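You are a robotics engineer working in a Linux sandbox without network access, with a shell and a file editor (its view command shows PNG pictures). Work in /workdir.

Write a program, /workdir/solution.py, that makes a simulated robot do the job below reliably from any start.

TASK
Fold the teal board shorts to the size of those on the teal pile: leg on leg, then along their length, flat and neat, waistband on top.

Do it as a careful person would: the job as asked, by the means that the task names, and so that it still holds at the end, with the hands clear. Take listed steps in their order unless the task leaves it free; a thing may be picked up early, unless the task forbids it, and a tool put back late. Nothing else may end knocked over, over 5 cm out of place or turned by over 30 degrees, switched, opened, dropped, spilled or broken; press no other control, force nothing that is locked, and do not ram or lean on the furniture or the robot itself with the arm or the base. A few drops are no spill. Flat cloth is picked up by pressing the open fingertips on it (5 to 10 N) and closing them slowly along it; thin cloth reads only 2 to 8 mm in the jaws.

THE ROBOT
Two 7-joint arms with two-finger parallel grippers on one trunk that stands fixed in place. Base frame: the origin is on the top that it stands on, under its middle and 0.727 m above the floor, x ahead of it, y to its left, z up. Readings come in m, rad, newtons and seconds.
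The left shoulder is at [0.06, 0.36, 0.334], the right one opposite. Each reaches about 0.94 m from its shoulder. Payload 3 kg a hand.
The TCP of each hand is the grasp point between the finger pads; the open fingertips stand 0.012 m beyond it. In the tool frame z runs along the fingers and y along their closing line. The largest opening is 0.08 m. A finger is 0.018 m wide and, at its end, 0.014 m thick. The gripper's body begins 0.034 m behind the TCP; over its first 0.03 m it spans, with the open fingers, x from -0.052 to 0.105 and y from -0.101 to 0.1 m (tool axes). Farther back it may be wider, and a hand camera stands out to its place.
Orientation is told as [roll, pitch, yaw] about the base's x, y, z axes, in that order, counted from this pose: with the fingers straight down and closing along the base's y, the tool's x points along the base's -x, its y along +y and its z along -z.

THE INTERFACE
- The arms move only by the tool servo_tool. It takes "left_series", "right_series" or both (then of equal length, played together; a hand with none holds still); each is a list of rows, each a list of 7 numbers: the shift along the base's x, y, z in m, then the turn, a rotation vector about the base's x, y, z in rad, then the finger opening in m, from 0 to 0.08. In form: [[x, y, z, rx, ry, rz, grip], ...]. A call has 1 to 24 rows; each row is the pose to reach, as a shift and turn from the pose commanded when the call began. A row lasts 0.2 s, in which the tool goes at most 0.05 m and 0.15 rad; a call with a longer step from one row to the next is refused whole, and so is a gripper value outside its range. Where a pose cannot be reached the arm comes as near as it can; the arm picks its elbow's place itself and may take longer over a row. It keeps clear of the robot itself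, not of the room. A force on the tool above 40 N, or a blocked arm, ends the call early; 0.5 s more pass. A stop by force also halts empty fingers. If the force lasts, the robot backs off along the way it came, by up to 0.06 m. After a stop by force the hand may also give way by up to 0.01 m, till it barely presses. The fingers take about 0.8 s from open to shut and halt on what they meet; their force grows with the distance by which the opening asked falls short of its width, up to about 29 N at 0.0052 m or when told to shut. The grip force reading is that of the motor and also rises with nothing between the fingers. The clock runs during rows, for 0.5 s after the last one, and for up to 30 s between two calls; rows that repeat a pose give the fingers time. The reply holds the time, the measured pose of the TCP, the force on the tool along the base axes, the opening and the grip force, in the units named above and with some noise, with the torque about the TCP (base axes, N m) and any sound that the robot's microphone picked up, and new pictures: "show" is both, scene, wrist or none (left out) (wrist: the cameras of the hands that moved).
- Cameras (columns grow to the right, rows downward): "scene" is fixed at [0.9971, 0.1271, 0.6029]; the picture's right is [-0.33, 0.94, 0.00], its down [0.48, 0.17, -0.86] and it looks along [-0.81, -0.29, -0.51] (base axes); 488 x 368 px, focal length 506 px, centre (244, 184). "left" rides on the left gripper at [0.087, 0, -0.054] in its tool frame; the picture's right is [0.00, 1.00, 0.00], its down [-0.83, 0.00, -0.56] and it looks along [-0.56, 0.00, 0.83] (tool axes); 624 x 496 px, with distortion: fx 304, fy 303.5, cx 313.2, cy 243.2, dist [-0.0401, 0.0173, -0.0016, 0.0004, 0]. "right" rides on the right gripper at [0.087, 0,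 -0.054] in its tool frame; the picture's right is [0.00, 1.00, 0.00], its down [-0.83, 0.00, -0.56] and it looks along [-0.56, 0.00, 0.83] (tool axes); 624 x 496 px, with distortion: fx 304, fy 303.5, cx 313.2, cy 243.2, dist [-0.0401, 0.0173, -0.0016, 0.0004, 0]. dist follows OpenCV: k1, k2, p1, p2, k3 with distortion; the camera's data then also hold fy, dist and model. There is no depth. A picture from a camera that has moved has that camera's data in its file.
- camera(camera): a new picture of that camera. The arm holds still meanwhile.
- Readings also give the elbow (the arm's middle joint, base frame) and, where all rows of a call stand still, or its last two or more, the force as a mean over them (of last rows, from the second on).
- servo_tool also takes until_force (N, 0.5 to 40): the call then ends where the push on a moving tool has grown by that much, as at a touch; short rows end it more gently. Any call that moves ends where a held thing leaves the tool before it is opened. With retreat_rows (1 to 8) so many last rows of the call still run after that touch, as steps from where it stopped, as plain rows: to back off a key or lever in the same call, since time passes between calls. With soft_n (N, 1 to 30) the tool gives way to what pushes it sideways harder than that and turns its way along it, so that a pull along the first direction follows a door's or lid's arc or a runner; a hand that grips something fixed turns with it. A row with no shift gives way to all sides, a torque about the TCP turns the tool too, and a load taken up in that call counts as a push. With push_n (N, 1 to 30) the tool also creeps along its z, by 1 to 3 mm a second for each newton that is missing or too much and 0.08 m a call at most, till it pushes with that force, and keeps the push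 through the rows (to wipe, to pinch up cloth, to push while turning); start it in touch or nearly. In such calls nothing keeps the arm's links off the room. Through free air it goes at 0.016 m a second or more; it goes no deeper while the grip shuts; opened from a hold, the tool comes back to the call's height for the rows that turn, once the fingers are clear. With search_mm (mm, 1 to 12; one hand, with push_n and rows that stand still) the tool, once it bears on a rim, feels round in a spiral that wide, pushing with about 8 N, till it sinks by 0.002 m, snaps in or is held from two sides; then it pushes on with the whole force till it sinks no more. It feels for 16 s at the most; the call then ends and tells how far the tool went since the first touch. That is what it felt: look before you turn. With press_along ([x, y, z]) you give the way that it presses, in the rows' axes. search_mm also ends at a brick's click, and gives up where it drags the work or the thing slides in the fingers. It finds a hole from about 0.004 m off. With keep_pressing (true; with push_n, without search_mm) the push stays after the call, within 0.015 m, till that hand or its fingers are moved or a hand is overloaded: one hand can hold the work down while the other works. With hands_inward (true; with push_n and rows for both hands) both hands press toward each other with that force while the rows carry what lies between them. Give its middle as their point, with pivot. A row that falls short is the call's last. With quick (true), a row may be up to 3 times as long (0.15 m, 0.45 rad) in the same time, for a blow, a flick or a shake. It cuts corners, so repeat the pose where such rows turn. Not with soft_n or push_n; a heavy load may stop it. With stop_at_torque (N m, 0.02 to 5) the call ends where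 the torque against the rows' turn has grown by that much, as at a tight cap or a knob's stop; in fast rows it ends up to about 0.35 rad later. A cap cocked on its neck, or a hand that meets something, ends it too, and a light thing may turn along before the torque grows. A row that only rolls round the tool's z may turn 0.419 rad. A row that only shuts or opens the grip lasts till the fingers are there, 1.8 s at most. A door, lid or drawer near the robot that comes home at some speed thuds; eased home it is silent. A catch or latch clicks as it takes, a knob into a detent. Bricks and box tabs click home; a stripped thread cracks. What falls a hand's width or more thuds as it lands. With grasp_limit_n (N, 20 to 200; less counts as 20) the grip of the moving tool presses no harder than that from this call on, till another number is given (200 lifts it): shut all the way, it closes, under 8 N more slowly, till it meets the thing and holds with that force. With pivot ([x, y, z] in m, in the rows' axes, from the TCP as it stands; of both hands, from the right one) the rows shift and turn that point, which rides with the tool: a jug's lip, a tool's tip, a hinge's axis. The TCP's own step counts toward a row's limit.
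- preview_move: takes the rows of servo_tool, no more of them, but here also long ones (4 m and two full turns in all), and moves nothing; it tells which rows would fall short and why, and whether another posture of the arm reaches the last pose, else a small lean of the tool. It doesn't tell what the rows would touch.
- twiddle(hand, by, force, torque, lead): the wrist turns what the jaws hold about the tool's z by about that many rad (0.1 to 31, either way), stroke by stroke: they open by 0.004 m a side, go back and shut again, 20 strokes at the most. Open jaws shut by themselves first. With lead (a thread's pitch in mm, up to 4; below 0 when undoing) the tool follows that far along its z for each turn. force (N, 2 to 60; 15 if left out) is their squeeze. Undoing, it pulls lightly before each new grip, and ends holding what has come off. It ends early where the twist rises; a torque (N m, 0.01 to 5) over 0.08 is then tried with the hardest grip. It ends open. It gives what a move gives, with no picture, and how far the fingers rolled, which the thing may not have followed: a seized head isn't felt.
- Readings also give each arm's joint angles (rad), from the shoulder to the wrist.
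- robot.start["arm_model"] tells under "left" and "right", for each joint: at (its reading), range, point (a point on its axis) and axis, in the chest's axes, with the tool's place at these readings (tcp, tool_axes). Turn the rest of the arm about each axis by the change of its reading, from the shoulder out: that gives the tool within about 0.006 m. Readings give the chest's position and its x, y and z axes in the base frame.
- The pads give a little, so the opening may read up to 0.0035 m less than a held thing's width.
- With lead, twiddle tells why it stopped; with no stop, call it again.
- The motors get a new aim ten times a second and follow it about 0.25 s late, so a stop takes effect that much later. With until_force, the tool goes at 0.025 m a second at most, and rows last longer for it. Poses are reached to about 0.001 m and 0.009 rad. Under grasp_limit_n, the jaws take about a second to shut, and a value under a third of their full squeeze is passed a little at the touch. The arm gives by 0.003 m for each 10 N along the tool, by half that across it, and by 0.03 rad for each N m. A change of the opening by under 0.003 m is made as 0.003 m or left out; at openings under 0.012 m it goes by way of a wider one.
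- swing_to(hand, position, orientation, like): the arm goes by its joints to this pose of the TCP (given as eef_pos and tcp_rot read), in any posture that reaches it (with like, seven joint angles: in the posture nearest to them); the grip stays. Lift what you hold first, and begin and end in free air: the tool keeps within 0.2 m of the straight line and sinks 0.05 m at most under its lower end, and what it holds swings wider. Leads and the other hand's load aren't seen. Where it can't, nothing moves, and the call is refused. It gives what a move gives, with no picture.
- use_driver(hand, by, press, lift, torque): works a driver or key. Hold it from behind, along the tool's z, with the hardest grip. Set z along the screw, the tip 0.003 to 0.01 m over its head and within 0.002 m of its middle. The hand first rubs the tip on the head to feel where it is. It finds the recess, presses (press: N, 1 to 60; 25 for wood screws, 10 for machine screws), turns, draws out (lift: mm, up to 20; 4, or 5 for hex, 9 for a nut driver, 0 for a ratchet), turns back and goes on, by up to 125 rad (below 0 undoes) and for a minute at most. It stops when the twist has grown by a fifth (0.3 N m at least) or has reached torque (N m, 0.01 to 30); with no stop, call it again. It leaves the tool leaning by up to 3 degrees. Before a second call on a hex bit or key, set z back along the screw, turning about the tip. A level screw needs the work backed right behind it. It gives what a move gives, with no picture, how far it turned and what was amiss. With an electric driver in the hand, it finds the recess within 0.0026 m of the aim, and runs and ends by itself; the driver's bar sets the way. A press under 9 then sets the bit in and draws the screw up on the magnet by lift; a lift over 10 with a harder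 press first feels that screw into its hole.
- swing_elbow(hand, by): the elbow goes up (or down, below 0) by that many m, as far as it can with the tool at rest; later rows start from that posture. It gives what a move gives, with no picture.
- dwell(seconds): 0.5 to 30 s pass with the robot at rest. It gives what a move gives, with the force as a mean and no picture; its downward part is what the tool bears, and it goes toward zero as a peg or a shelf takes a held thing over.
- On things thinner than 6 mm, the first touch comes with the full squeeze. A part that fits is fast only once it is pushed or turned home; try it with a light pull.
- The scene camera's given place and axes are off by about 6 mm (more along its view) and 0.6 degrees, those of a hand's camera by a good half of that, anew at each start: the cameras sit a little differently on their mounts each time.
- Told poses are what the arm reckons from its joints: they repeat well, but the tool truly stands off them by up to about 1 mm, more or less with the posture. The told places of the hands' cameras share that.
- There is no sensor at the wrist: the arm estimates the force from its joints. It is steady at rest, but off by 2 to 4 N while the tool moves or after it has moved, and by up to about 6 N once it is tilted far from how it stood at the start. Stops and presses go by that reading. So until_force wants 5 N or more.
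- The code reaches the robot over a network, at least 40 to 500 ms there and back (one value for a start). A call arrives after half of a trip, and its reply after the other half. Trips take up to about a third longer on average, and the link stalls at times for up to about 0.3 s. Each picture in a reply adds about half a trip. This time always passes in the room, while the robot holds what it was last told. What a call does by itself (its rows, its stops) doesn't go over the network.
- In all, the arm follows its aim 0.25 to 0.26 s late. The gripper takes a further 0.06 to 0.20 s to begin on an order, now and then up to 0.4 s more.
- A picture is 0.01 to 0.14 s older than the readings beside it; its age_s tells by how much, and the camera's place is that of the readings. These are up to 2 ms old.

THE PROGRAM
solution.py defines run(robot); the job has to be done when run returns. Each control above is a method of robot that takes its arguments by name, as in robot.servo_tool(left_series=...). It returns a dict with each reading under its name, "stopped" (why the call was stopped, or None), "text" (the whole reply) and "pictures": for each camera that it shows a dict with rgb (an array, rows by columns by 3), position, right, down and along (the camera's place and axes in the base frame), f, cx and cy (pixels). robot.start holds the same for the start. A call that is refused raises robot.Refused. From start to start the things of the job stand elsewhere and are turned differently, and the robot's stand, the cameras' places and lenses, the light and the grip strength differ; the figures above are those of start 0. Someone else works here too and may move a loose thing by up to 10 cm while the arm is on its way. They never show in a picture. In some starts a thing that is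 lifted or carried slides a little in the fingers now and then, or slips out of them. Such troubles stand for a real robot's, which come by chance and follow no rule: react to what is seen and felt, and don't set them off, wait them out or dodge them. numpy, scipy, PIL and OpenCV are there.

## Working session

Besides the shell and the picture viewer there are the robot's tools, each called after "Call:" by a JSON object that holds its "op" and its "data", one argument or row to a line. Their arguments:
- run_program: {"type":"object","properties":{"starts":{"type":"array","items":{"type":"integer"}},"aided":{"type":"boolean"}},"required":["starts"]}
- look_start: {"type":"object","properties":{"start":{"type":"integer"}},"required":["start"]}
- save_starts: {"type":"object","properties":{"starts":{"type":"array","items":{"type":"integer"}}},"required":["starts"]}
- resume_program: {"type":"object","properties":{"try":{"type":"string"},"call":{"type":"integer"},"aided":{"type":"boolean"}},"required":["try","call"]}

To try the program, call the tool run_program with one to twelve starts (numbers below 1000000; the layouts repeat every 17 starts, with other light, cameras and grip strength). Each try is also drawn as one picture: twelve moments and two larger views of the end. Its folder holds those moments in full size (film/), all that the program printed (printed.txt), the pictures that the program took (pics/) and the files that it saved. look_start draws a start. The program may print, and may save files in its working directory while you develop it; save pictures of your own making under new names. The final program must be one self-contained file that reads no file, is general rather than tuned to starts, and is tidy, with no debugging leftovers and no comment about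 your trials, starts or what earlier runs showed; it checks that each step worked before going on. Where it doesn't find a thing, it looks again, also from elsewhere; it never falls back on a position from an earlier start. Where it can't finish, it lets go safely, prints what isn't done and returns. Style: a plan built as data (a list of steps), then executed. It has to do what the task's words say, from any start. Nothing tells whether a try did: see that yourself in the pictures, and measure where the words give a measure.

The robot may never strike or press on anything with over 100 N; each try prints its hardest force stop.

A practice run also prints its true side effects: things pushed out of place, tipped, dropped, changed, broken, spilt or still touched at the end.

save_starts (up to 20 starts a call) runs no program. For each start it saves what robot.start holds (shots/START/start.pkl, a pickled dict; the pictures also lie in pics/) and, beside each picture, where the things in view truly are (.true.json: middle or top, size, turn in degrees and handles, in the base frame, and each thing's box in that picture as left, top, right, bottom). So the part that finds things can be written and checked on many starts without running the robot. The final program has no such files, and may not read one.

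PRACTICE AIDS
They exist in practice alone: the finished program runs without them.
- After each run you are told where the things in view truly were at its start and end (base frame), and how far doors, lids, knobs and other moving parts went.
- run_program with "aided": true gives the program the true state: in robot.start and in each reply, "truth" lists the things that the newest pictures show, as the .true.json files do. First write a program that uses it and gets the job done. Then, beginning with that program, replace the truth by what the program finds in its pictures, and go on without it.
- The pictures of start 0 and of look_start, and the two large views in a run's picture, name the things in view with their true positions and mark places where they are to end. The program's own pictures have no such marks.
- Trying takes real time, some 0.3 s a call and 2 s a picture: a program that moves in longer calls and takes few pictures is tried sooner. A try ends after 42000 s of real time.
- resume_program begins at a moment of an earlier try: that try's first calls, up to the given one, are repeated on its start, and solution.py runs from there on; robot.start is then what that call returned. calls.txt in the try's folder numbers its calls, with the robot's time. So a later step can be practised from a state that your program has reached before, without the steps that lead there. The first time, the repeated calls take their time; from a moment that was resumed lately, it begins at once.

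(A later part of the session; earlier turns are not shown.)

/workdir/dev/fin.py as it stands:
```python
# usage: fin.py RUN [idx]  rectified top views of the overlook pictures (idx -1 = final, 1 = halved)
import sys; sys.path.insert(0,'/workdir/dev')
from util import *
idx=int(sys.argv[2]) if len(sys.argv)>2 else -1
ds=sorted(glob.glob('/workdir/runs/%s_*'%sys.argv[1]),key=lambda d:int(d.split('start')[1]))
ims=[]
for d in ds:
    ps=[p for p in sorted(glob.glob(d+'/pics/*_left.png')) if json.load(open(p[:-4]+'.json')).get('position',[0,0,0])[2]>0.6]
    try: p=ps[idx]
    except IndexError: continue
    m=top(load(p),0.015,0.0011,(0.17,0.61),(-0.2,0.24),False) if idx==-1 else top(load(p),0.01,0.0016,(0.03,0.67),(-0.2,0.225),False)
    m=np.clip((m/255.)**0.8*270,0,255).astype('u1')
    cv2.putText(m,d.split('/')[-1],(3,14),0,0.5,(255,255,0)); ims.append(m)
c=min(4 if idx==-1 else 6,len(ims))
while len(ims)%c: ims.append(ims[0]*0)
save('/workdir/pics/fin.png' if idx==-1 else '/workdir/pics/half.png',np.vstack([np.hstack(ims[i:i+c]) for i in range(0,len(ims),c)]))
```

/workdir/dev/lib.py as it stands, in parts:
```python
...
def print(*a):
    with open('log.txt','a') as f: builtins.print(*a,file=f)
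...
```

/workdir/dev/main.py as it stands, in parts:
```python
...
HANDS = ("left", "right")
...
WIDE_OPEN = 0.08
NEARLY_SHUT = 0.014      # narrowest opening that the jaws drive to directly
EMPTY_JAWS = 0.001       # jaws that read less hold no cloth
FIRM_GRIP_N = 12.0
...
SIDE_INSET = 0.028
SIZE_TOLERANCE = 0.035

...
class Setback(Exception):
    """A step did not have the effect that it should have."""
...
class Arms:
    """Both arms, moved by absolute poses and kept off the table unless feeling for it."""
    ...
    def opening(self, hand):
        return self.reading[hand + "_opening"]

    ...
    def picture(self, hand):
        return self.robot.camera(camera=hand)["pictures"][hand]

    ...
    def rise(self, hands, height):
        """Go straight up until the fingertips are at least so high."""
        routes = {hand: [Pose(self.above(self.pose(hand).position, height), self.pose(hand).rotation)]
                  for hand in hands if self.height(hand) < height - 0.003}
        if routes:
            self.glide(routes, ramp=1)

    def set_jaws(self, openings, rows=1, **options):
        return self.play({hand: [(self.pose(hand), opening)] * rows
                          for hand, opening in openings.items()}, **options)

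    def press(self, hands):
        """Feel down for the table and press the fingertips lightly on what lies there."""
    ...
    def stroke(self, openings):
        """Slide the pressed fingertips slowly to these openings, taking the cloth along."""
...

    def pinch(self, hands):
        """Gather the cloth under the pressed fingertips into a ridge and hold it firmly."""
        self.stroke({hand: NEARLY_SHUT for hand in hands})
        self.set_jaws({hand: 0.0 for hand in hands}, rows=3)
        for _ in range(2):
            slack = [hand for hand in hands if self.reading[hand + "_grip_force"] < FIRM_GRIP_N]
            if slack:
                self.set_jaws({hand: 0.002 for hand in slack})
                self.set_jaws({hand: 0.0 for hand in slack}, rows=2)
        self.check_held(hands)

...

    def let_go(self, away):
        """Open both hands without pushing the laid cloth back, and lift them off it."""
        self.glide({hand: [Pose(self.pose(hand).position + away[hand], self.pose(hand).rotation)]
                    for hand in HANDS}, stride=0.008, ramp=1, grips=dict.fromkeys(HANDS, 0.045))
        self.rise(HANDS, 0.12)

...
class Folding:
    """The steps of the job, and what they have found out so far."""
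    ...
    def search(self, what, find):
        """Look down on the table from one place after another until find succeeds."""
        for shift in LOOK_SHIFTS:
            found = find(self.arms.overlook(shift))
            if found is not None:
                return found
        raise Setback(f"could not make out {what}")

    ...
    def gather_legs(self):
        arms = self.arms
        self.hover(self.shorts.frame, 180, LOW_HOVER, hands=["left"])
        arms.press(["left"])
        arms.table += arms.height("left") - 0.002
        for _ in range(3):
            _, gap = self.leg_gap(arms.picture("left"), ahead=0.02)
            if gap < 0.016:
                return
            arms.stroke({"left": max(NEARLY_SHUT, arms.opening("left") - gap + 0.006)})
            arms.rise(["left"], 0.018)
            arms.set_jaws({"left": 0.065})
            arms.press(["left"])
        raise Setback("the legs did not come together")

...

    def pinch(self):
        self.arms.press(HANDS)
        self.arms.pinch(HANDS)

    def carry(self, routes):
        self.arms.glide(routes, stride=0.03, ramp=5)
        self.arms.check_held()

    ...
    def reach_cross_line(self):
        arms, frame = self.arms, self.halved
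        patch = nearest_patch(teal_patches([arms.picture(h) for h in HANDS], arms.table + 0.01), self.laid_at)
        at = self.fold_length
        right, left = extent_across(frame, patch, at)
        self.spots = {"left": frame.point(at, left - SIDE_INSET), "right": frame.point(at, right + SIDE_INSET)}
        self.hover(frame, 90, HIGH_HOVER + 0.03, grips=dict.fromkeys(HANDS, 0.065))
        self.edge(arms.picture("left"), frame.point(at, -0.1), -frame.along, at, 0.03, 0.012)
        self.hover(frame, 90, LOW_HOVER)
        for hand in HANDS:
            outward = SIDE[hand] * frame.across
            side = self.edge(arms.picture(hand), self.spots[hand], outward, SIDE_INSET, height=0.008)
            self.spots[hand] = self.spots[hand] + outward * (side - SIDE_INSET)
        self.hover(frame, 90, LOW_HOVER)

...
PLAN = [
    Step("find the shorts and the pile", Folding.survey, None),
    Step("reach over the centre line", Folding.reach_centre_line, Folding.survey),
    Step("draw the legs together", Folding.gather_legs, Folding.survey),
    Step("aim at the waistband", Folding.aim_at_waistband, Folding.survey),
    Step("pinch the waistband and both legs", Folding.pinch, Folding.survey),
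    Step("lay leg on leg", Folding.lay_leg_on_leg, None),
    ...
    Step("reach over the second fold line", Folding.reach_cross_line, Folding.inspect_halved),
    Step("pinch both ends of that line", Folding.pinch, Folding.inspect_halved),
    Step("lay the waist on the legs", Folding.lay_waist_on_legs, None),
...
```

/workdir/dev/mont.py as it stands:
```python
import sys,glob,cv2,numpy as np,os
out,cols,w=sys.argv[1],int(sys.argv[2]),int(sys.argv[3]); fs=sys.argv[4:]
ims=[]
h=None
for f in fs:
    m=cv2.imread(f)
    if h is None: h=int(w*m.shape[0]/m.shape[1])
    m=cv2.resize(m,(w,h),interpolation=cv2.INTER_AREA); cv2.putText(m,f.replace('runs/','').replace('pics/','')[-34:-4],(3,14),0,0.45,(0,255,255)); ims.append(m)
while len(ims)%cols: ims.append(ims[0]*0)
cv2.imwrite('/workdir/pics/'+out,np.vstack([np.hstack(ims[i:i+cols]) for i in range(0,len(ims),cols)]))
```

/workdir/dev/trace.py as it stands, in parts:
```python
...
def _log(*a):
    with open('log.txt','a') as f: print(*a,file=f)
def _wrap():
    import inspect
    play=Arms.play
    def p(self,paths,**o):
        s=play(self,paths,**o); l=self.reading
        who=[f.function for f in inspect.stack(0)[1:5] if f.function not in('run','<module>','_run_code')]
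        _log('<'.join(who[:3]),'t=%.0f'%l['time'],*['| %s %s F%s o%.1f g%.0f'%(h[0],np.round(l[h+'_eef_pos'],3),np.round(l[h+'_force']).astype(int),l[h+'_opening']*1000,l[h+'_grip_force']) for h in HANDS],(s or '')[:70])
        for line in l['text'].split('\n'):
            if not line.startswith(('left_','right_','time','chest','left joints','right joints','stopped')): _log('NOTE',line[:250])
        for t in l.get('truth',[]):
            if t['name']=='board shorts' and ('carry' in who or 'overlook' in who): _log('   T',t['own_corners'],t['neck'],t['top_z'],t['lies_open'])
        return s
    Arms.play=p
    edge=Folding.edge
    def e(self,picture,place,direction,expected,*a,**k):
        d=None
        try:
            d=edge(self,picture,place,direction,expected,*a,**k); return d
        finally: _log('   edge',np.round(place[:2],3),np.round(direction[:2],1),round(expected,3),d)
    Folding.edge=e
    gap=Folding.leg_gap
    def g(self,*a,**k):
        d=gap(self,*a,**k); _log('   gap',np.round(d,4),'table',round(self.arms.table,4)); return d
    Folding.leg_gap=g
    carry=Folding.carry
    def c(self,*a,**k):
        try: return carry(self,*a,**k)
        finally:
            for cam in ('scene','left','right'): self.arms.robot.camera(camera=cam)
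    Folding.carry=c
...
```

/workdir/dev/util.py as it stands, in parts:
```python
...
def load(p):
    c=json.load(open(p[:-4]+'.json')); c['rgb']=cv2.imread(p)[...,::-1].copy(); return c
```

View /workdir/pics/fin.png

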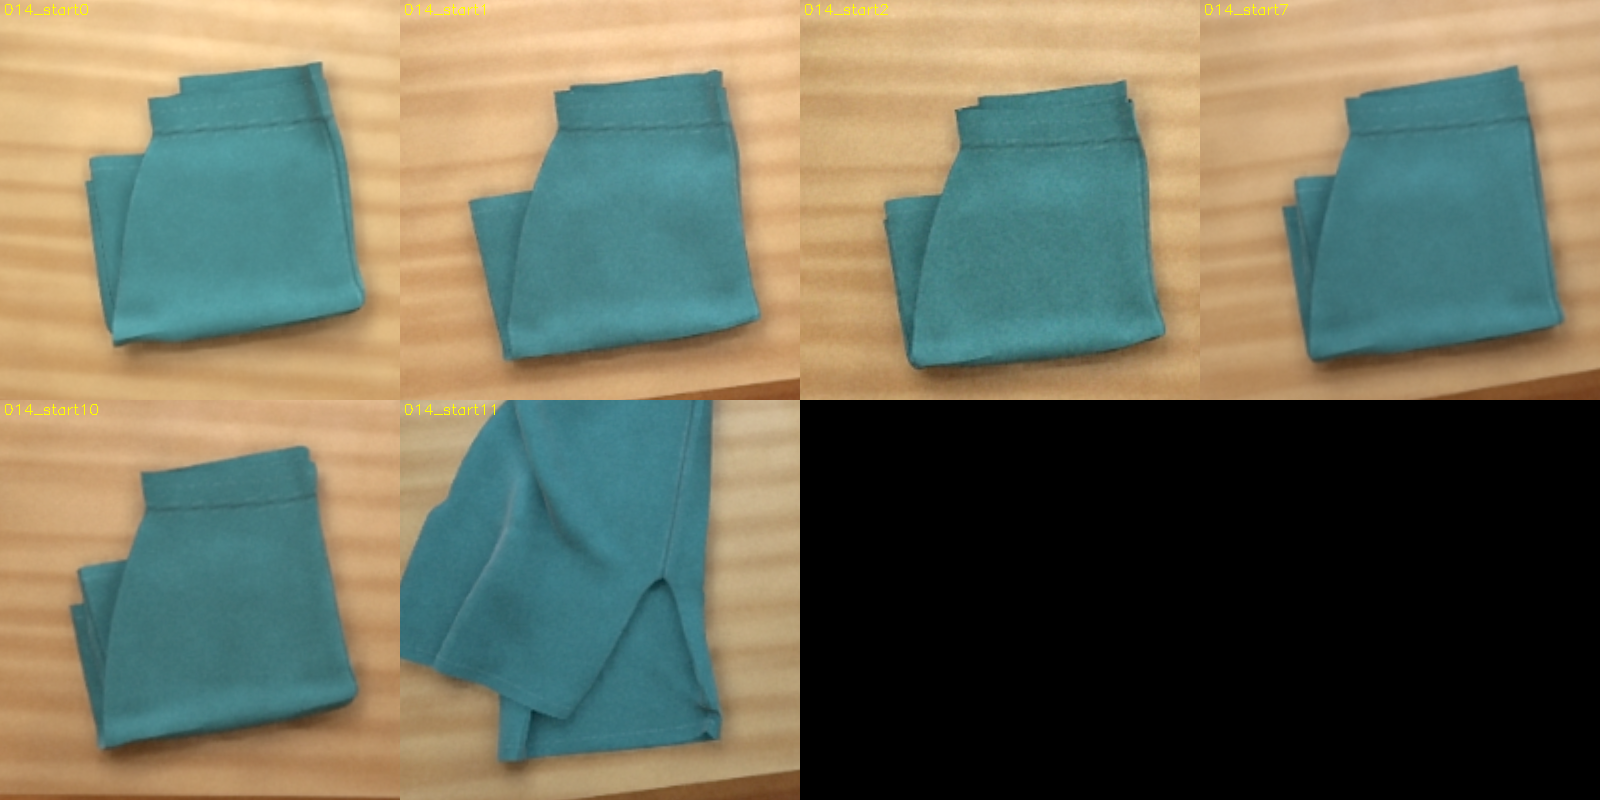

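View /workdir/pics/half.png

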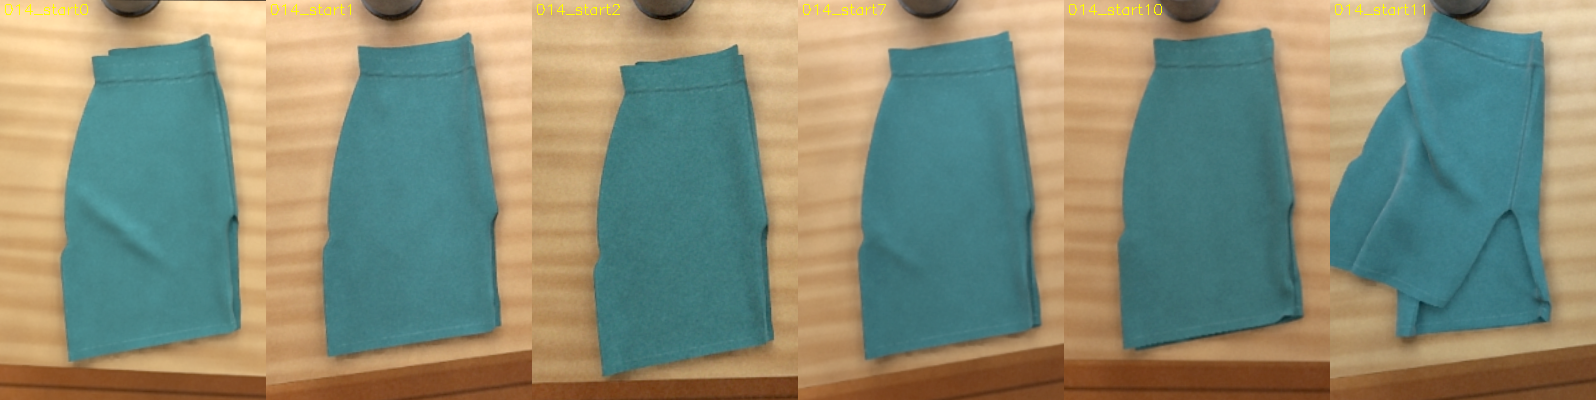

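```bash
cd /workdir && python3 - <<'E'
s=open('dev/main.py').read()
a=s.index('    def pinch(self, hands):'); b=s.index('    def let_go')
s=s[:a]+'''    def pinch(self, least):
        """Gather the cloth under the fingertips into a ridge at least so thick, or spread it again."""
        spans = dict(self.grip)
        self.press(HANDS)
        self.stroke(dict.fromkeys(HANDS, NEARLY_SHUT))
        self.set_jaws(dict.fromkeys(HANDS, 0.0))
        slack = [hand for hand in HANDS if self.reading[hand + "_grip_force"] < FIRM_GRIP_N]
        if slack:
            self.set_jaws({hand: self.opening(hand) + 0.003 for hand in slack})
            self.set_jaws(dict.fromkeys(slack, 0.0))
        self.rise(HANDS, 0.022)
        try:
            self.check_held(least)
        except Setback:
            self.press(HANDS)
            self.stroke(spans)
            raise

    def check_held(self, least):
        for hand in HANDS:
            if self.opening(hand) < least[hand]:
                raise Setback(f"the {hand} hand does not hold all the layers")

'''+s[b:]
s=s.replace('''            if gap < 0.016:
                return
            arms.stroke({"left": max(NEARLY_SHUT, arms.opening("left") - gap + 0.006)})
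            arms.rise(["left"], 0.018)
            arms.set_jaws({"left": 0.065})''','''            if gap < 0.01:
                return
            arms.stroke({"left": max(NEARLY_SHUT, WIDE_OPEN - gap - 0.002)})
            arms.rise(["left"], 0.018)
            arms.set_jaws({"left": WIDE_OPEN})''')
s=s.replace('''    def pinch(self):
        self.arms.press(HANDS)
        self.arms.pinch(HANDS)
''','''    def pinch_centre_line(self):
        self.arms.pinch({"left": 0.0027, "right": 0.003})

    def pinch_cross_line(self):
        self.arms.pinch({"left": 0.005, "right": 0.005})
''')
s=s.replace('self.arms.check_held()','self.arms.check_held(dict.fromkeys(HANDS, EMPTY_JAWS))')
s=s.replace('both legs", Folding.pinch,','both legs", Folding.pinch_centre_line,').replace('that line", Folding.pinch,','that line", Folding.pinch_cross_line,')
s=s.replace('at = self.fold_length\n','at = self.fold_length - FOLD_BULGE\n').replace('SIZE_TOLERANCE =','FOLD_BULGE = 0.01        # what the second fold\'s round edge adds to the length\nSIZE_TOLERANCE =')
open('dev/main.py','w').write(s)
t=open('dev/trace.py').read()
t=t.replace('''_wrap()
''','''    def logged(step,i):
        def act(job):
            import pickle
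            st={k:v for k,v in job.__dict__.items() if k!='arms'}
            def enc(v):
                if isinstance(v,Frame): return ('Frame',v.origin,v.along)
                if isinstance(v,tuple) and hasattr(v,'_fields'): return (type(v).__name__,*[enc(x) for x in v])
                return v
            pickle.dump(dict(index=i,state={k:enc(v) for k,v in st.items()},table=job.arms.table,grip=job.arms.grip),open('state_%d.pkl'%_calls[0],'wb'))
            _log('STEP',i,step.goal,'call',_calls[0])
            return step.action(job)
        return act
    new={s.action:logged(s,i) for i,s in enumerate(PLAN)}
    PLAN[:]=[s._replace(action=new[s.action],retry_from=new.get(s.retry_from)) for s in PLAN]
_calls=[0]
class _Count:
    def __init__(s,r): s.r=r; s.start=r.start; s.Refused=r.Refused
    def __getattr__(s,n):
        def f(**k):
            _calls[0]+=1; return getattr(s.r,n)(**k)
        return f
_wrap()
_run=run
def run(robot): _run(_Count(robot))
def _restore(robot,path):
    import pickle
    d=pickle.load(open(path,'rb')); job=Folding(_Count(robot)); _calls[0]=int(path.split('_')[-1][:-4])
    def dec(v): return globals()[v[0]](*[dec(x) for x in v[1:]]) if isinstance(v,tuple) and isinstance(v[0],str) else v
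    job.__dict__.update({k:dec(v) for k,v in d['state'].items()}); job.arms.table=d['table']; job.arms.grip=d['grip']
    return job,d['index']
''')
t=t.replace("    carry=Folding.carry","""    held=Arms.check_held
    def h(self,least):
        if inspect.stack(0)[1].function=='pinch':
            for cam in HANDS: self.picture(cam)
        return held(self,least)
    Arms.check_held=h
    carry=Folding.carry""")
open('dev/trace.py','w').write(t)
E
cat dev/main.py dev/trace.py > solution.py; python3 -c "import solution"; nproc
```

```text
2
```

Call:
{"op": "run_program", "data": {
  "starts": [11,3,4,5,6,8,9,12,13,14,15,16],
  "aided": true
}}

```text
start 11: the program ran to its end; ended at 108 s after 76 calls; force stops 0; side effects: none; picture: runs/016_start11/film.png
truly, at the start (base frame, m): board shorts middle [0.323, -0.025, -0.003], its own corners (two of the hem, then the upper outer ends) [[0.601, -0.308, 0.001], [0.517, 0.321, 0.001], [0.057, 0.14, 0.001], [0.11, -0.25, 0.005]], the middle of its top edge [0.083, -0.057, -0.004], 100% lying open
truly, at the end (base frame, m): board shorts middle [0.411, 0.042, 0.005], its own corners (two of the hem, then the upper outer ends) [[0.372, -0.122, -0.004], [0.341, -0.11, 0.008], [0.26, -0.034, -0.004], [0.28, -0.053, 0.017]], the middle of its top edge [0.236, 0.128, 0.02], 31% lying open
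folded to 0.289 x 0.297 m; the pile measures 0.281 x 0.308 m

start 3: the program ran to its end; ended at 116 s after 77 calls; force stops 0; side effects: none; picture: runs/016_start3/film.png
truly, at the start (base frame, m): board shorts middle [0.339, -0.033, -0.005], its own corners (two of the hem, then the upper outer ends) [[0.55, -0.369, -0.002], [0.602, 0.263, -0.002], [0.115, 0.185, -0.001], [0.083, -0.207, 0.003]], the middle of its top edge [0.098, -0.013, -0.006], 100% lying open
truly, at the end (base frame, m): board shorts middle [0.418, 0.034, 0.001], its own corners (two of the hem, then the upper outer ends) [[0.367, -0.137, -0.005], [0.325, -0.111, 0.0], [0.267, -0.036, -0.006], [0.28, -0.057, 0.006]], the middle of its top edge [0.253, 0.128, 0.021], 32% lying open
folded to 0.285 x 0.301 m; the pile measures 0.282 x 0.307 m

start 4: the program ran to its end; ended at 139 s after 74 calls; force stops 0; side effects: none; picture: runs/016_start4/film.png
truly, at the start (base frame, m): board shorts middle [0.329, -0.013, -0.004], its own corners (two of the hem, then the upper outer ends) [[0.589, -0.313, 0.0], [0.544, 0.32, 0.0], [0.074, 0.168, 0.0], [0.102, -0.224, 0.004]], the middle of its top edge [0.088, -0.03, -0.005], 100% lying open; folded board shorts middle [0.285, 0.489, 0.017], turned 108.0 degrees; folded board shorts middle [0.288, 0.495, 0.001], turned 105.0 degrees
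truly, at the end (base frame, m): board shorts middle [0.412, 0.051, 0.003], its own corners (two of the hem, then the upper outer ends) [[0.371, -0.119, -0.005], [0.343, -0.105, 0.008], [0.263, -0.025, -0.005], [0.282, -0.042, 0.017]], the middle of its top edge [0.238, 0.14, 0.017], 31% lying open
folded to 0.288 x 0.289 m; the pile measures 0.282 x 0.308 m

start 5: the program ran to its end; ended at 146 s after 98 calls; force stops 0; side effects: none; picture: runs/016_start5/film.png
truly, at the start (base frame, m): board shorts middle [0.339, 0.0, -0.003], its own corners (two of the hem, then the upper outer ends) [[0.584, -0.311, 0.001], [0.569, 0.323, 0.001], [0.093, 0.193, 0.002], [0.102, -0.2, 0.005]], the middle of its top edge [0.097, -0.005, -0.004], 100% lying open
truly, at the end (base frame, m): board shorts middle [0.44, 0.051, 0.004], its own corners (two of the hem, then the upper outer ends) [[0.417, -0.115, -0.004], [0.375, -0.094, 0.007], [0.288, -0.028, -0.003], [0.3, -0.055, 0.005]], the middle of its top edge [0.258, 0.132, 0.007], 32% lying open
could not pinch both ends of that line: the right hand does not hold all the layers
folded to 0.290 x 0.296 m; the pile measures 0.280 x 0.300 m

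start 6: the program ran to its end; ended at 123 s after 75 calls; force stops 0; side effects: none; picture: runs/016_start6/film.png
truly, at the start (base frame, m): board shorts middle [0.348, 0.019, -0.002], its own corners (two of the hem, then the upper outer ends) [[0.631, -0.259, 0.002], [0.535, 0.368, 0.002], [0.079, 0.178, 0.002], [0.139, -0.21, 0.006]], the middle of its top edge [0.109, -0.018, -0.003], 100% lying open; folded board shorts middle [0.334, 0.551, 0.019], turned 104.0 degrees
truly, at the end (base frame, m): board shorts middle [0.434, 0.045, 0.006], its own corners (two of the hem, then the upper outer ends) [[0.399, -0.119, -0.003], [0.363, -0.11, 0.014], [0.291, -0.036, -0.003], [0.298, -0.044, 0.024]], the middle of its top edge [0.255, 0.138, 0.007], 31% lying open
folded to 0.287 x 0.295 m; the pile measures 0.284 x 0.307 m

start 8: the program ran to its end; ended at 101 s after 72 calls; force stops 0; side effects: none; picture: runs/016_start8/film.png
truly, at the start (base frame, m): board shorts middle [0.313, 0.028, -0.002], its own corners (two of the hem, then the upper outer ends) [[0.58, -0.266, 0.002], [0.52, 0.366, 0.002], [0.054, 0.202, 0.002], [0.092, -0.189, 0.006]], the middle of its top edge [0.073, 0.005, -0.003], 100% lying open; folded board shorts middle [0.326, 0.552, 0.02], turned 90.0 degrees; folded board shorts middle [0.334, 0.557, 0.003], turned 87.0 degrees
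truly, at the end (base frame, m): board shorts middle [0.398, 0.053, 0.005], its own corners (two of the hem, then the upper outer ends) [[0.371, -0.127, -0.003], [0.339, -0.111, 0.004], [0.243, -0.017, -0.003], [0.254, -0.034, 0.012]], the middle of its top edge [0.225, 0.151, 0.023], 33% lying open
folded to 0.285 x 0.304 m; the pile measures 0.281 x 0.311 m

start 9: the program ran to its end; ended at 222 s after 126 calls; force stops 0; side effects: none; picture: runs/016_start9/film.png
truly, at the start (base frame, m): board shorts middle [0.339, -0.016, -0.005], its own corners (two of the hem, then the upper outer ends) [[0.582, -0.329, -0.001], [0.572, 0.305, -0.001], [0.094, 0.179, 0.0], [0.101, -0.214, 0.003]], the middle of its top edge [0.097, -0.019, -0.006], 100% lying open; folded board shorts middle [0.352, 0.468, 0.017], turned 89.0 degrees; folded board shorts middle [0.36, 0.479, 0.0], turned 87.0 degrees
truly, at the end (base frame, m): board shorts middle [0.441, 0.052, 0.002], its own corners (two of the hem, then the upper outer ends) [[0.461, -0.097, -0.006], [0.408, -0.111, 0.002], [0.29, -0.033, -0.006], [0.295, -0.045, 0.012]], the middle of its top edge [0.251, 0.143, 0.007], 33% lying open
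could not pinch both ends of that line: the left hand does not hold all the layers
could not pinch both ends of that line: the left hand does not hold all the layers
folded to 0.294 x 0.296 m; the pile measures 0.281 x 0.308 m

start 12: the program ran to its end; ended at 115 s after 74 calls; force stops 0; side effects: none; picture: runs/016_start12/film.png
truly, at the start (base frame, m): board shorts middle [0.346, -0.013, 0.001], its own corners (two of the hem, then the upper outer ends) [[0.599, -0.318, 0.005], [0.569, 0.316, 0.005], [0.095, 0.174, 0.006], [0.115, -0.219, 0.009]], the middle of its top edge [0.105, -0.024, 0.0], 100% lying open; folded board shorts middle [0.298, 0.483, 0.023], turned 99.0 degrees; folded board shorts middle [0.302, 0.493, 0.006], turned 96.0 degrees
truly, at the end (base frame, m): board shorts middle [0.436, 0.051, 0.008], its own corners (two of the hem, then the upper outer ends) [[0.403, -0.123, 0.0], [0.384, -0.122, 0.013], [0.29, -0.03, 0.001], [0.291, -0.032, 0.02]], the middle of its top edge [0.26, 0.157, 0.007], 31% lying open
folded to 0.281 x 0.299 m; the pile measures 0.282 x 0.307 m

start 13: the program ran to its end; ended at 120 s after 72 calls; force stops 0; side effects: none; picture: runs/016_start13/film.png
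truly, at the start (base frame, m): board shorts middle [0.345, 0.043, -0.002], its own corners (two of the hem, then the upper outer ends) [[0.622, -0.242, 0.002], [0.542, 0.387, 0.002], [0.081, 0.209, 0.002], [0.131, -0.181, 0.006]], the middle of its top edge [0.106, 0.012, -0.003], 100% lying open; folded board shorts middle [0.286, 0.52, 0.02], turned 100.0 degrees; folded board shorts middle [0.291, 0.533, 0.003], turned 97.0 degrees
truly, at the end (base frame, m): board shorts middle [0.444, 0.055, 0.005], its own corners (two of the hem, then the upper outer ends) [[0.408, -0.114, -0.003], [0.386, -0.108, 0.012], [0.295, -0.028, -0.002], [0.298, -0.032, 0.014]], the middle of its top edge [0.267, 0.159, 0.004], 31% lying open
folded to 0.283 x 0.293 m; the pile measures 0.286 x 0.310 m

start 14: the program ran to its end; ended at 134 s after 72 calls; force stops 0; side effects: none; picture: runs/016_start14/film.png
truly, at the start (base frame, m): board shorts middle [0.345, -0.002, -0.004], its own corners (two of the hem, then the upper outer ends) [[0.606, -0.302, 0.0], [0.56, 0.331, 0.0], [0.09, 0.178, 0.0], [0.119, -0.214, 0.004]], the middle of its top edge [0.104, -0.02, -0.005], 100% lying open
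truly, at the end (base frame, m): board shorts middle [0.432, 0.051, 0.003], its own corners (two of the hem, then the upper outer ends) [[0.389, -0.115, -0.005], [0.37, -0.113, 0.011], [0.288, -0.034, -0.005], [0.296, -0.041, 0.013]], the middle of its top edge [0.256, 0.146, 0.011], 31% lying open
folded to 0.283 x 0.294 m; the pile measures 0.281 x 0.309 m

start 15: the program ran to its end; ended at 108 s after 74 calls; force stops 0; side effects: none; picture: runs/016_start15/film.png
truly, at the start (base frame, m): board shorts middle [0.345, -0.017, 0.0], its own corners (two of the hem, then the upper outer ends) [[0.583, -0.334, 0.004], [0.584, 0.3, 0.004], [0.104, 0.182, 0.005], [0.104, -0.211, 0.008]], the middle of its top edge [0.103, -0.016, -0.001], 100% lying open; folded board shorts middle [0.405, 0.509, 0.022], turned 96.0 degrees
truly, at the end (base frame, m): board shorts middle [0.44, 0.06, 0.007], its own corners (two of the hem, then the upper outer ends) [[0.405, -0.113, -0.001], [0.386, -0.104, 0.008], [0.293, -0.025, 0.0], [0.295, -0.031, 0.018]], the middle of its top edge [0.26, 0.156, 0.014], 32% lying open
folded to 0.283 x 0.295 m; the pile measures 0.282 x 0.305 m

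start 16: the program ran to its end; ended at 125 s after 74 calls; force stops 0; side effects: none; picture: runs/016_start16/film.png
truly, at the start (base frame, m): board shorts middle [0.315, -0.014, -0.001], its own corners (two of the hem, then the upper outer ends) [[0.548, -0.335, 0.003], [0.559, 0.299, 0.003], [0.077, 0.189, 0.004], [0.071, -0.204, 0.007]], the middle of its top edge [0.074, -0.009, -0.002], 100% lying open
truly, at the end (base frame, m): board shorts middle [0.404, 0.054, 0.007], its own corners (two of the hem, then the upper outer ends) [[0.369, -0.121, -0.002], [0.329, -0.093, 0.01], [0.265, -0.026, -0.002], [0.264, -0.033, 0.023]], the middle of its top edge [0.23, 0.152, 0.01], 31% lying open
folded to 0.278 x 0.300 m; the pile measures 0.282 x 0.314 m
```

```bash
cd /workdir; python3 dev/fin.py 016; python3 dev/fin.py 016 1; cat > dev/summ.py <<'E'
import sys,glob,re,numpy as np
for d in sorted(glob.glob('/workdir/runs/%s_*'%sys.argv[1]),key=lambda d:int(d.split('start')[1])):
    L=open(d+'/log.txt').read().split('\n'); out=[]
    for l in L:
        if l.startswith('glide<rise<pinch') or l.startswith('glide<carry'):
            out.append(('P ' if 'pinch' in l else '')+'/'.join('%s(%s)'%m if 'pinch' in l else m[0] for m in re.findall(r' o([\d.]+) g(\d+)',l)))
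    T=[l for l in L if l.startswith('   T')]
    s=''
    if T:
        m=re.match(r'   T (\[\[.*\]\]) (\[.*\]) (\S+) (\S+)',T[-1]); c=np.array(eval(m[1])); tb=float([l for l in L if 'table' in l and 'gap' in l][-1].split()[-1])
        s='hem %.0f waist %.0f top %.0f'%(1e3*np.linalg.norm((c[0]-c[1])[:2]),1e3*np.linalg.norm((c[2]-c[3])[:2]),1e3*(float(m[3])-tb))
    print(d.split('start')[1],s,'|',' '.join(out),*[l[:90] for l in L if l.startswith('NOTE')])
E
python3 dev/summ.py 016;python3 dev/summ.py 014
```

```text
3 hem 49 waist 25 top 38 | P 3.9(22)/5.4(18) 3.9/5.4 3.9/5.4 P 7.2(18)/7.8(13) 7.2/7.8 7.2/7.5
4 hem 31 waist 25 top 43 | P 3.8(38)/4.8(44) 3.8/4.8 3.8/4.8 P 6.7(16)/5.0(28) 6.7/5.0 6.7/5.0
5 hem 47 waist 30 top 42 | P 3.6(41)/7.3(17) 3.6/6.6 3.6/6.6 P 6.6(29)/4.6(41) P 5.9(41)/7.9(12) 5.9/7.9 5.9/7.6
6 hem 37 waist 11 top 40 | P 3.8(29)/5.5(23) 3.8/5.3 3.8/5.3 P 5.5(18)/7.7(13) 5.5/7.4 5.3/7.4
8 hem 36 waist 20 top 36 | P 4.0(28)/5.3(29) 4.0/5.3 4.0/5.0 P 7.5(15)/7.7(20) 7.5/7.7 7.5/7.5
9 hem 55 waist 13 top 38 | P 3.8(34)/4.8(37) 3.8/4.8 3.8/4.8 P 2.2(37)/6.4(37) P 4.3(30)/7.4(18) P 7.0(10)/8.0(12) 7.0/8.2 6.8/7.9
11 hem 33 waist 28 top 39 | P 4.1(18)/5.6(17) 4.1/5.6 4.1/5.6 P 7.0(6)/5.6(16) 6.7/5.6 7.0/5.6
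12 hem 19 waist 2 top 36 | P 3.9(22)/5.8(20) 3.9/5.6 3.9/5.4 P 10.7(27)/8.7(18) 10.5/8.7 7.3/8.7
13 hem 23 waist 5 top 33 | P 4.2(15)/4.8(42) 4.2/4.8 4.2/4.8 P 7.0(42)/7.4(42) 7.0/7.4 7.0/7.2
14 hem 19 waist 11 top 40 | P 4.0(32)/5.2(22) 4.0/5.2 4.0/5.2 P 7.4(24)/7.4(13) 7.4/7.4 7.2/7.4
15 hem 21 waist 6 top 37 | P 4.0(22)/6.1(10) 4.0/6.1 4.0/5.3 P 7.4(13)/8.0(25) 7.2/8.0 7.0/7.8
16 hem 49 waist 7 top 44 | P 4.1(21)/5.6(15) 4.1/5.6 4.1/5.4 P 7.1(18)/8.7(21) 7.1/8.7 7.0/8.3
0 hem 26 waist 41 top 36 | 3.6/5.4 3.6/5.1 8.1/7.5 8.1/7.2
1 hem 18 waist 15 top 34 | 4.2/5.9 4.2/5.6 8.8/7.3 8.8/7.0
2 hem 20 waist 27 top 39 | 3.5/4.6 3.5/4.3 8.1/8.4 8.1/8.1
7 hem 36 waist 14 top 35 | 3.7/5.1 3.7/5.0 6.7/6.6 6.7/6.6
10 hem 44 waist 6 top 38 | 3.6/6.2 3.6/6.0 11.6/6.8 11.6/6.8
11 hem 341 waist 54 top 229 | 1.5/5.2 1.5/5.2 6.7/4.1 NOTE right hand out of reach, approached as far as the arm can: row 12 (row 12: joint 2, 4 NOTE right hand out of reach, approached as far as the arm can: row 2 (row 2: joint 2, 4 a
```

View /workdir/pics/fin.png

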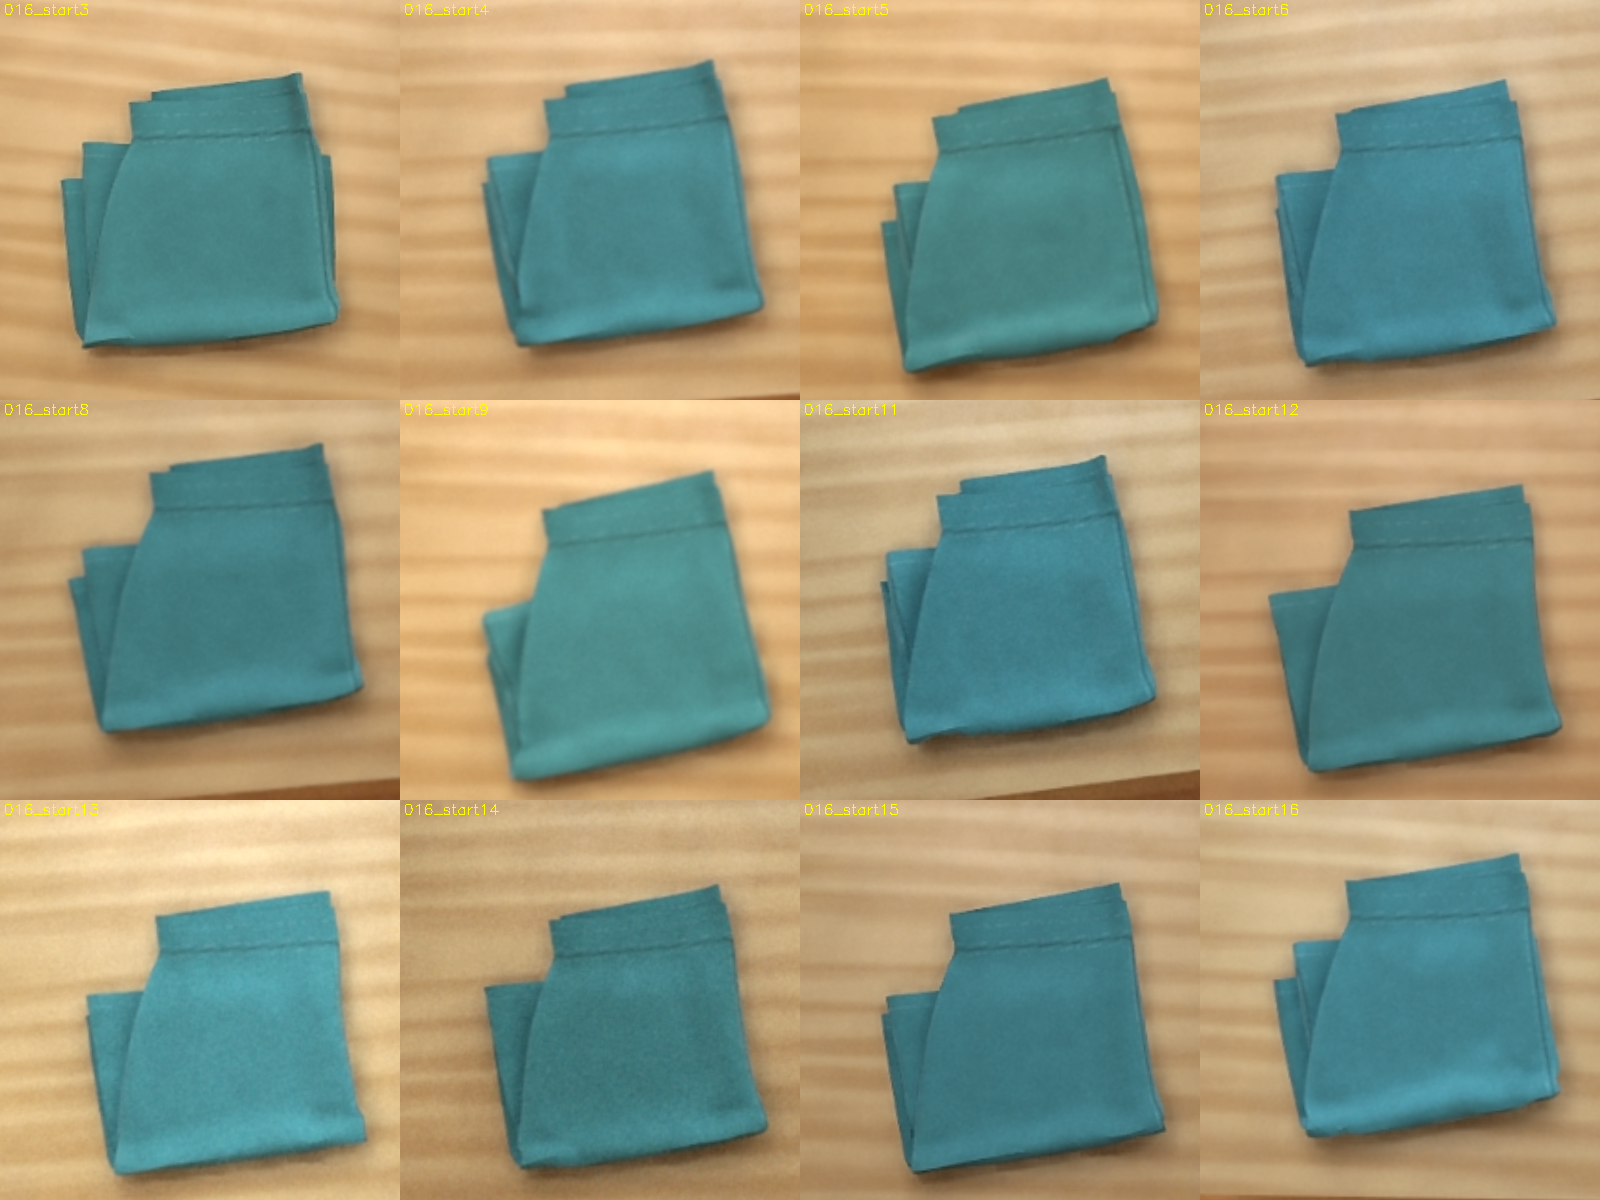

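View /workdir/pics/half.png

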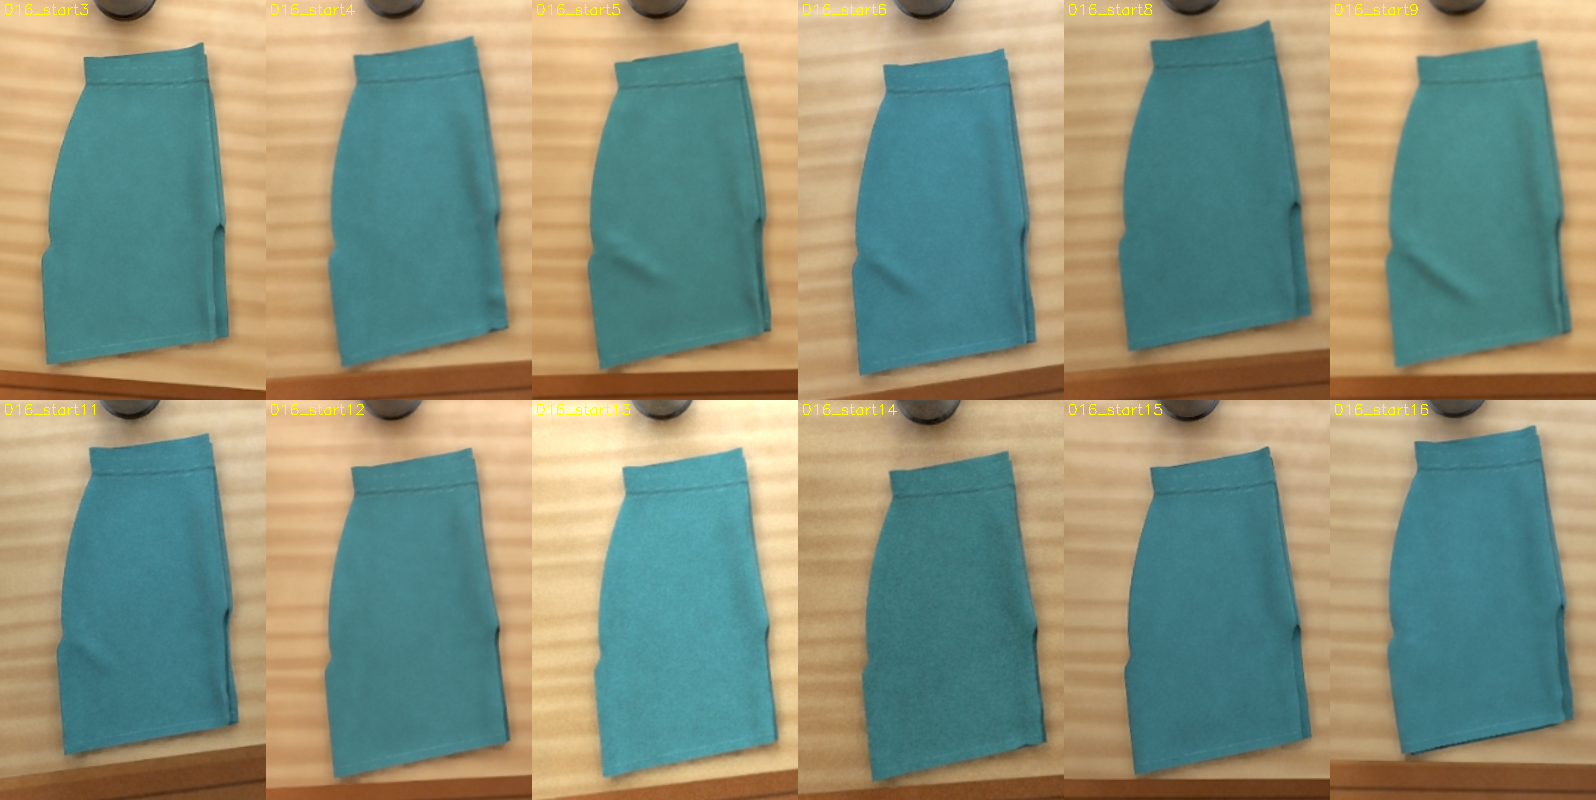

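```bash
cd /workdir && cat > dev/offs.py <<'E'
import sys,glob,re,numpy as np
for d in sorted(glob.glob('/workdir/runs/%s_*'%sys.argv[1]),key=lambda d:int(d.split('start')[1])):
    L=open(d+'/log.txt').read().split('\n'); out=[]
    a=np.radians(7); R=np.array([[np.cos(a),np.sin(a),0],[-np.sin(a),np.cos(a),0],[0,0,1]])
    for p,l in zip(L,L[1:]):
        if l.startswith('   T') and (p.startswith('glide<overlook') or (p.startswith('glide<carry') and float(re.search(r'l \[\s*\S+\s+\S+\s+([\d.]+)',p)[1])>0.1)):
            m=re.match(r'   T (\[\[.*\]\]) (\[.*\]) (\S+) (\S+)',l); c=np.array(eval(m[1]))
            if float(m[4])<0.9:
                k=[0,2] if 'carry' in p else [0,1]
                out.append(('up' if 'carry' in p else 'flat')+' h%+3.0f,%+3.0f w%+3.0f,%+3.0f'%(*(1e3*R@(c[0]-c[1]))[k],*(1e3*R@(c[3]-c[2]))[k]))
    print('%3s'%d.split('start')[1],' | '.join(out))
E
python3 dev/offs.py 016; python3 dev/offs.py 014; d=runs/016_start16/pics; ls $d | grep png | tail -n 22 | tr '\n' ' '; grep STEP runs/016_start16/log.txt runs/016_start3/log.txt runs/016_start9/log.txt
```

```text
  3 up h-15, -1 w-16, +5 | flat h +0,-14 w +2,-13 | up h+28,+20 w-11, +6 | flat h+39,-31 w+10,-22
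  4 up h -9,+14 w-17, +2 | flat h+11, -7 w +5,-11 | up h+32,+16 w +1, +6 | flat h+26,-17 w+17,-19
  5 up h-10, +2 w-19,-11 | flat h+13,-13 w +6,-25 | flat h -0,-25 w+10,-29 | up h+36,+24 w +1, +5 | flat h+39,-26 w +9,-28
  6 up h-18, -1 w-21, +2 | flat h +3,-15 w +0, -8 | up h+45,+11 w-20, +5 | flat h+35,-13 w +6, -9
  8 up h-15, +0 w-16, +5 | flat h -2,-18 w +2,-12 | up h+26,+22 w-14, +6 | flat h+30,-20 w +9,-18
  9 up h-17, +0 w-28, +2 | flat h +1,-14 w +1, -9 | flat h -1,-16 w +6,-11 | flat h -6,-12 w +6,-11 | up h+53,+30 w -4, +7 | flat h+54, +7 w +4,-13
 11 up h-15, +0 w-21, +2 | flat h +2,-13 w +0, -8 | up h+35,+14 w -2, +5 | flat h+29,-16 w+18,-21
 12 up h -9, +0 w-13, +2 | flat h +1, -7 w +2, -5 | up h+30, +4 w-10, +8 | flat h+19, -3 w +1, -2
 13 up h-10, +0 w-12, +1 | flat h +3, -7 w +3, -6 | up h+32, +3 w -9, +6 | flat h+21, -9 w +2, -4
 14 up h-11, +3 w-14, +4 | flat h +3, -7 w +2, -6 | up h+24, +4 w-13, +6 | flat h+19, -4 w +7, -8
 15 up h -9, -1 w-12, +5 | flat h +1,-14 w +2,-10 | up h+27, +4 w -9, +7 | flat h+18,-11 w +1, -6
 16 up h-23,-13 w-26, +2 | flat h -4,-20 w -6, -6 | up h +8,+20 w-22, +5 | flat h+36,-33 w -2, -7
  0 up h-10,+15 w-15, +4 | flat h+13, +2 w+11,-26 | up h+27, +8 w +7, +6 | flat h+24, -9 w+21,-35
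  1 up h-12,+12 w-20,+19 | flat h +4, +2 w +4, -2 | up h+39, +4 w +0,+15 | flat h+18, -1 w +9,-12
  2 up h -6,+15 w-19, -1 | flat h+15, +6 w +8,-21 | up h+34, +4 w +5, +8 | flat h+19, -5 w+15,-22
  7 up h-16, +0 w-21, +3 | flat h +3,-11 w +1, -8 | up h+44,+13 w -0, +7 | flat h+28,-23 w +7,-12
 10 up h-27, -7 w-29,+11 | flat h -8,-22 w -6, +5 | up h+21,+30 w-10,+16 | flat h+39,-20 w -1, +6
 11 up h-102,-30 w-61,+15 | flat h-142,-131 w-52,-11
043_left.png 044_right.png 047_scene.png 048_left.png 049_right.png 056_left.png 057_right.png 058_left.png 059_right.png 062_left.png 064_left.png 065_right.png 077_left.png 078_right.png 081_scene.png 082_left.png 083_right.png 085_scene.png 086_left.png 087_right.png 092_left.png 093_right.png runs/016_start16/log.txt:STEP 0 find the shorts and the pile call 0
runs/016_start16/log.txt:STEP 1 reach over the centre line call 3
runs/016_start16/log.txt:STEP 2 draw the legs together call 9
runs/016_start16/log.txt:STEP 3 aim at the waistband call 19
runs/016_start16/log.txt:STEP 4 pinch the waistband and both legs call 21
runs/016_start16/log.txt:STEP 5 lay leg on leg call 30
runs/016_start16/log.txt:STEP 6 check the first fold call 40
runs/016_start16/log.txt:STEP 7 reach over the second fold line call 44
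runs/016_start16/log.txt:STEP 8 pinch both ends of that line call 52
runs/016_start16/log.txt:STEP 9 lay the waist on the legs call 61
runs/016_start16/log.txt:STEP 10 check the size against the pile call 71
runs/016_start3/log.txt:STEP 0 find the shorts and the pile call 0
runs/016_start3/log.txt:STEP 1 reach over the centre line call 3
runs/016_start3/log.txt:STEP 2 draw the legs together call 9
runs/016_start3/log.txt:STEP 3 aim at the waistband call 19
runs/016_start3/log.txt:STEP 4 pinch the waistband and both legs call 21
runs/016_start3/log.txt:STEP 5 lay leg on leg call 31
runs/016_start3/log.txt:STEP 6 check the first fold call 41
runs/016_start3/log.txt:STEP 7 reach over the second fold line call 45
runs/016_start3/log.txt:STEP 8 pinch both ends of that line call 53
runs/016_start3/log.txt:STEP 9 lay the waist on the legs call 64
runs/016_start3/log.txt:STEP 10 check the size against the pile call 74
runs/016_start9/log.txt:STEP 0 find the shorts and the pile call 0
runs/016_start9/log.txt:STEP 1 reach over the centre line call 3
runs/016_start9/log.txt:STEP 2 draw the legs together call 9
runs/016_start9/log.txt:STEP 3 aim at the waistband call 19
runs/016_start9/log.txt:STEP 4 pinch the waistband and both legs call 21
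runs/016_start9/log.txt:STEP 5 lay leg on leg call 30
runs/016_start9/log.txt:STEP 6 check the first fold call 40
runs/016_start9/log.txt:STEP 7 reach over the second fold line call 44
runs/016_start9/log.txt:STEP 8 pinch both ends of that line call 52
runs/016_start9/log.txt:STEP 6 check the first fold call 66
runs/016_start9/log.txt:STEP 7 reach over the second fold line call 69
runs/016_start9/log.txt:STEP 8 pinch both ends of that line call 77
runs/016_start9/log.txt:STEP 6 check the first fold call 94
runs/016_start9/log.txt:STEP 7 reach over the second fold line call 97
runs/016_start9/log.txt:STEP 8 pinch both ends of that line call 105
runs/016_start9/log.txt:STEP 9 lay the waist on the legs call 113
runs/016_start9/log.txt:STEP 10 check the size against the pile call 123
```

```bash
cd /workdir && cat > dev/p2.py <<'E'
# pictures of the second fold: low hover l/r, hang scene/l/r, landed l/r
import sys,glob,os,subprocess
fs=[]
for d in sys.argv[1:]:
    P=sorted(glob.glob('/workdir/runs/'+d+'/pics/*.png'))
    fs+=[P[i] for i in (-12,-10,-9,-8,-7,-6,-4,-3)]
subprocess.run(['python3','/workdir/dev/mont.py','a.png','4','400',*fs])
E
python3 dev/p2.py 016_start3 016_start16
```

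```text
(no output)
```

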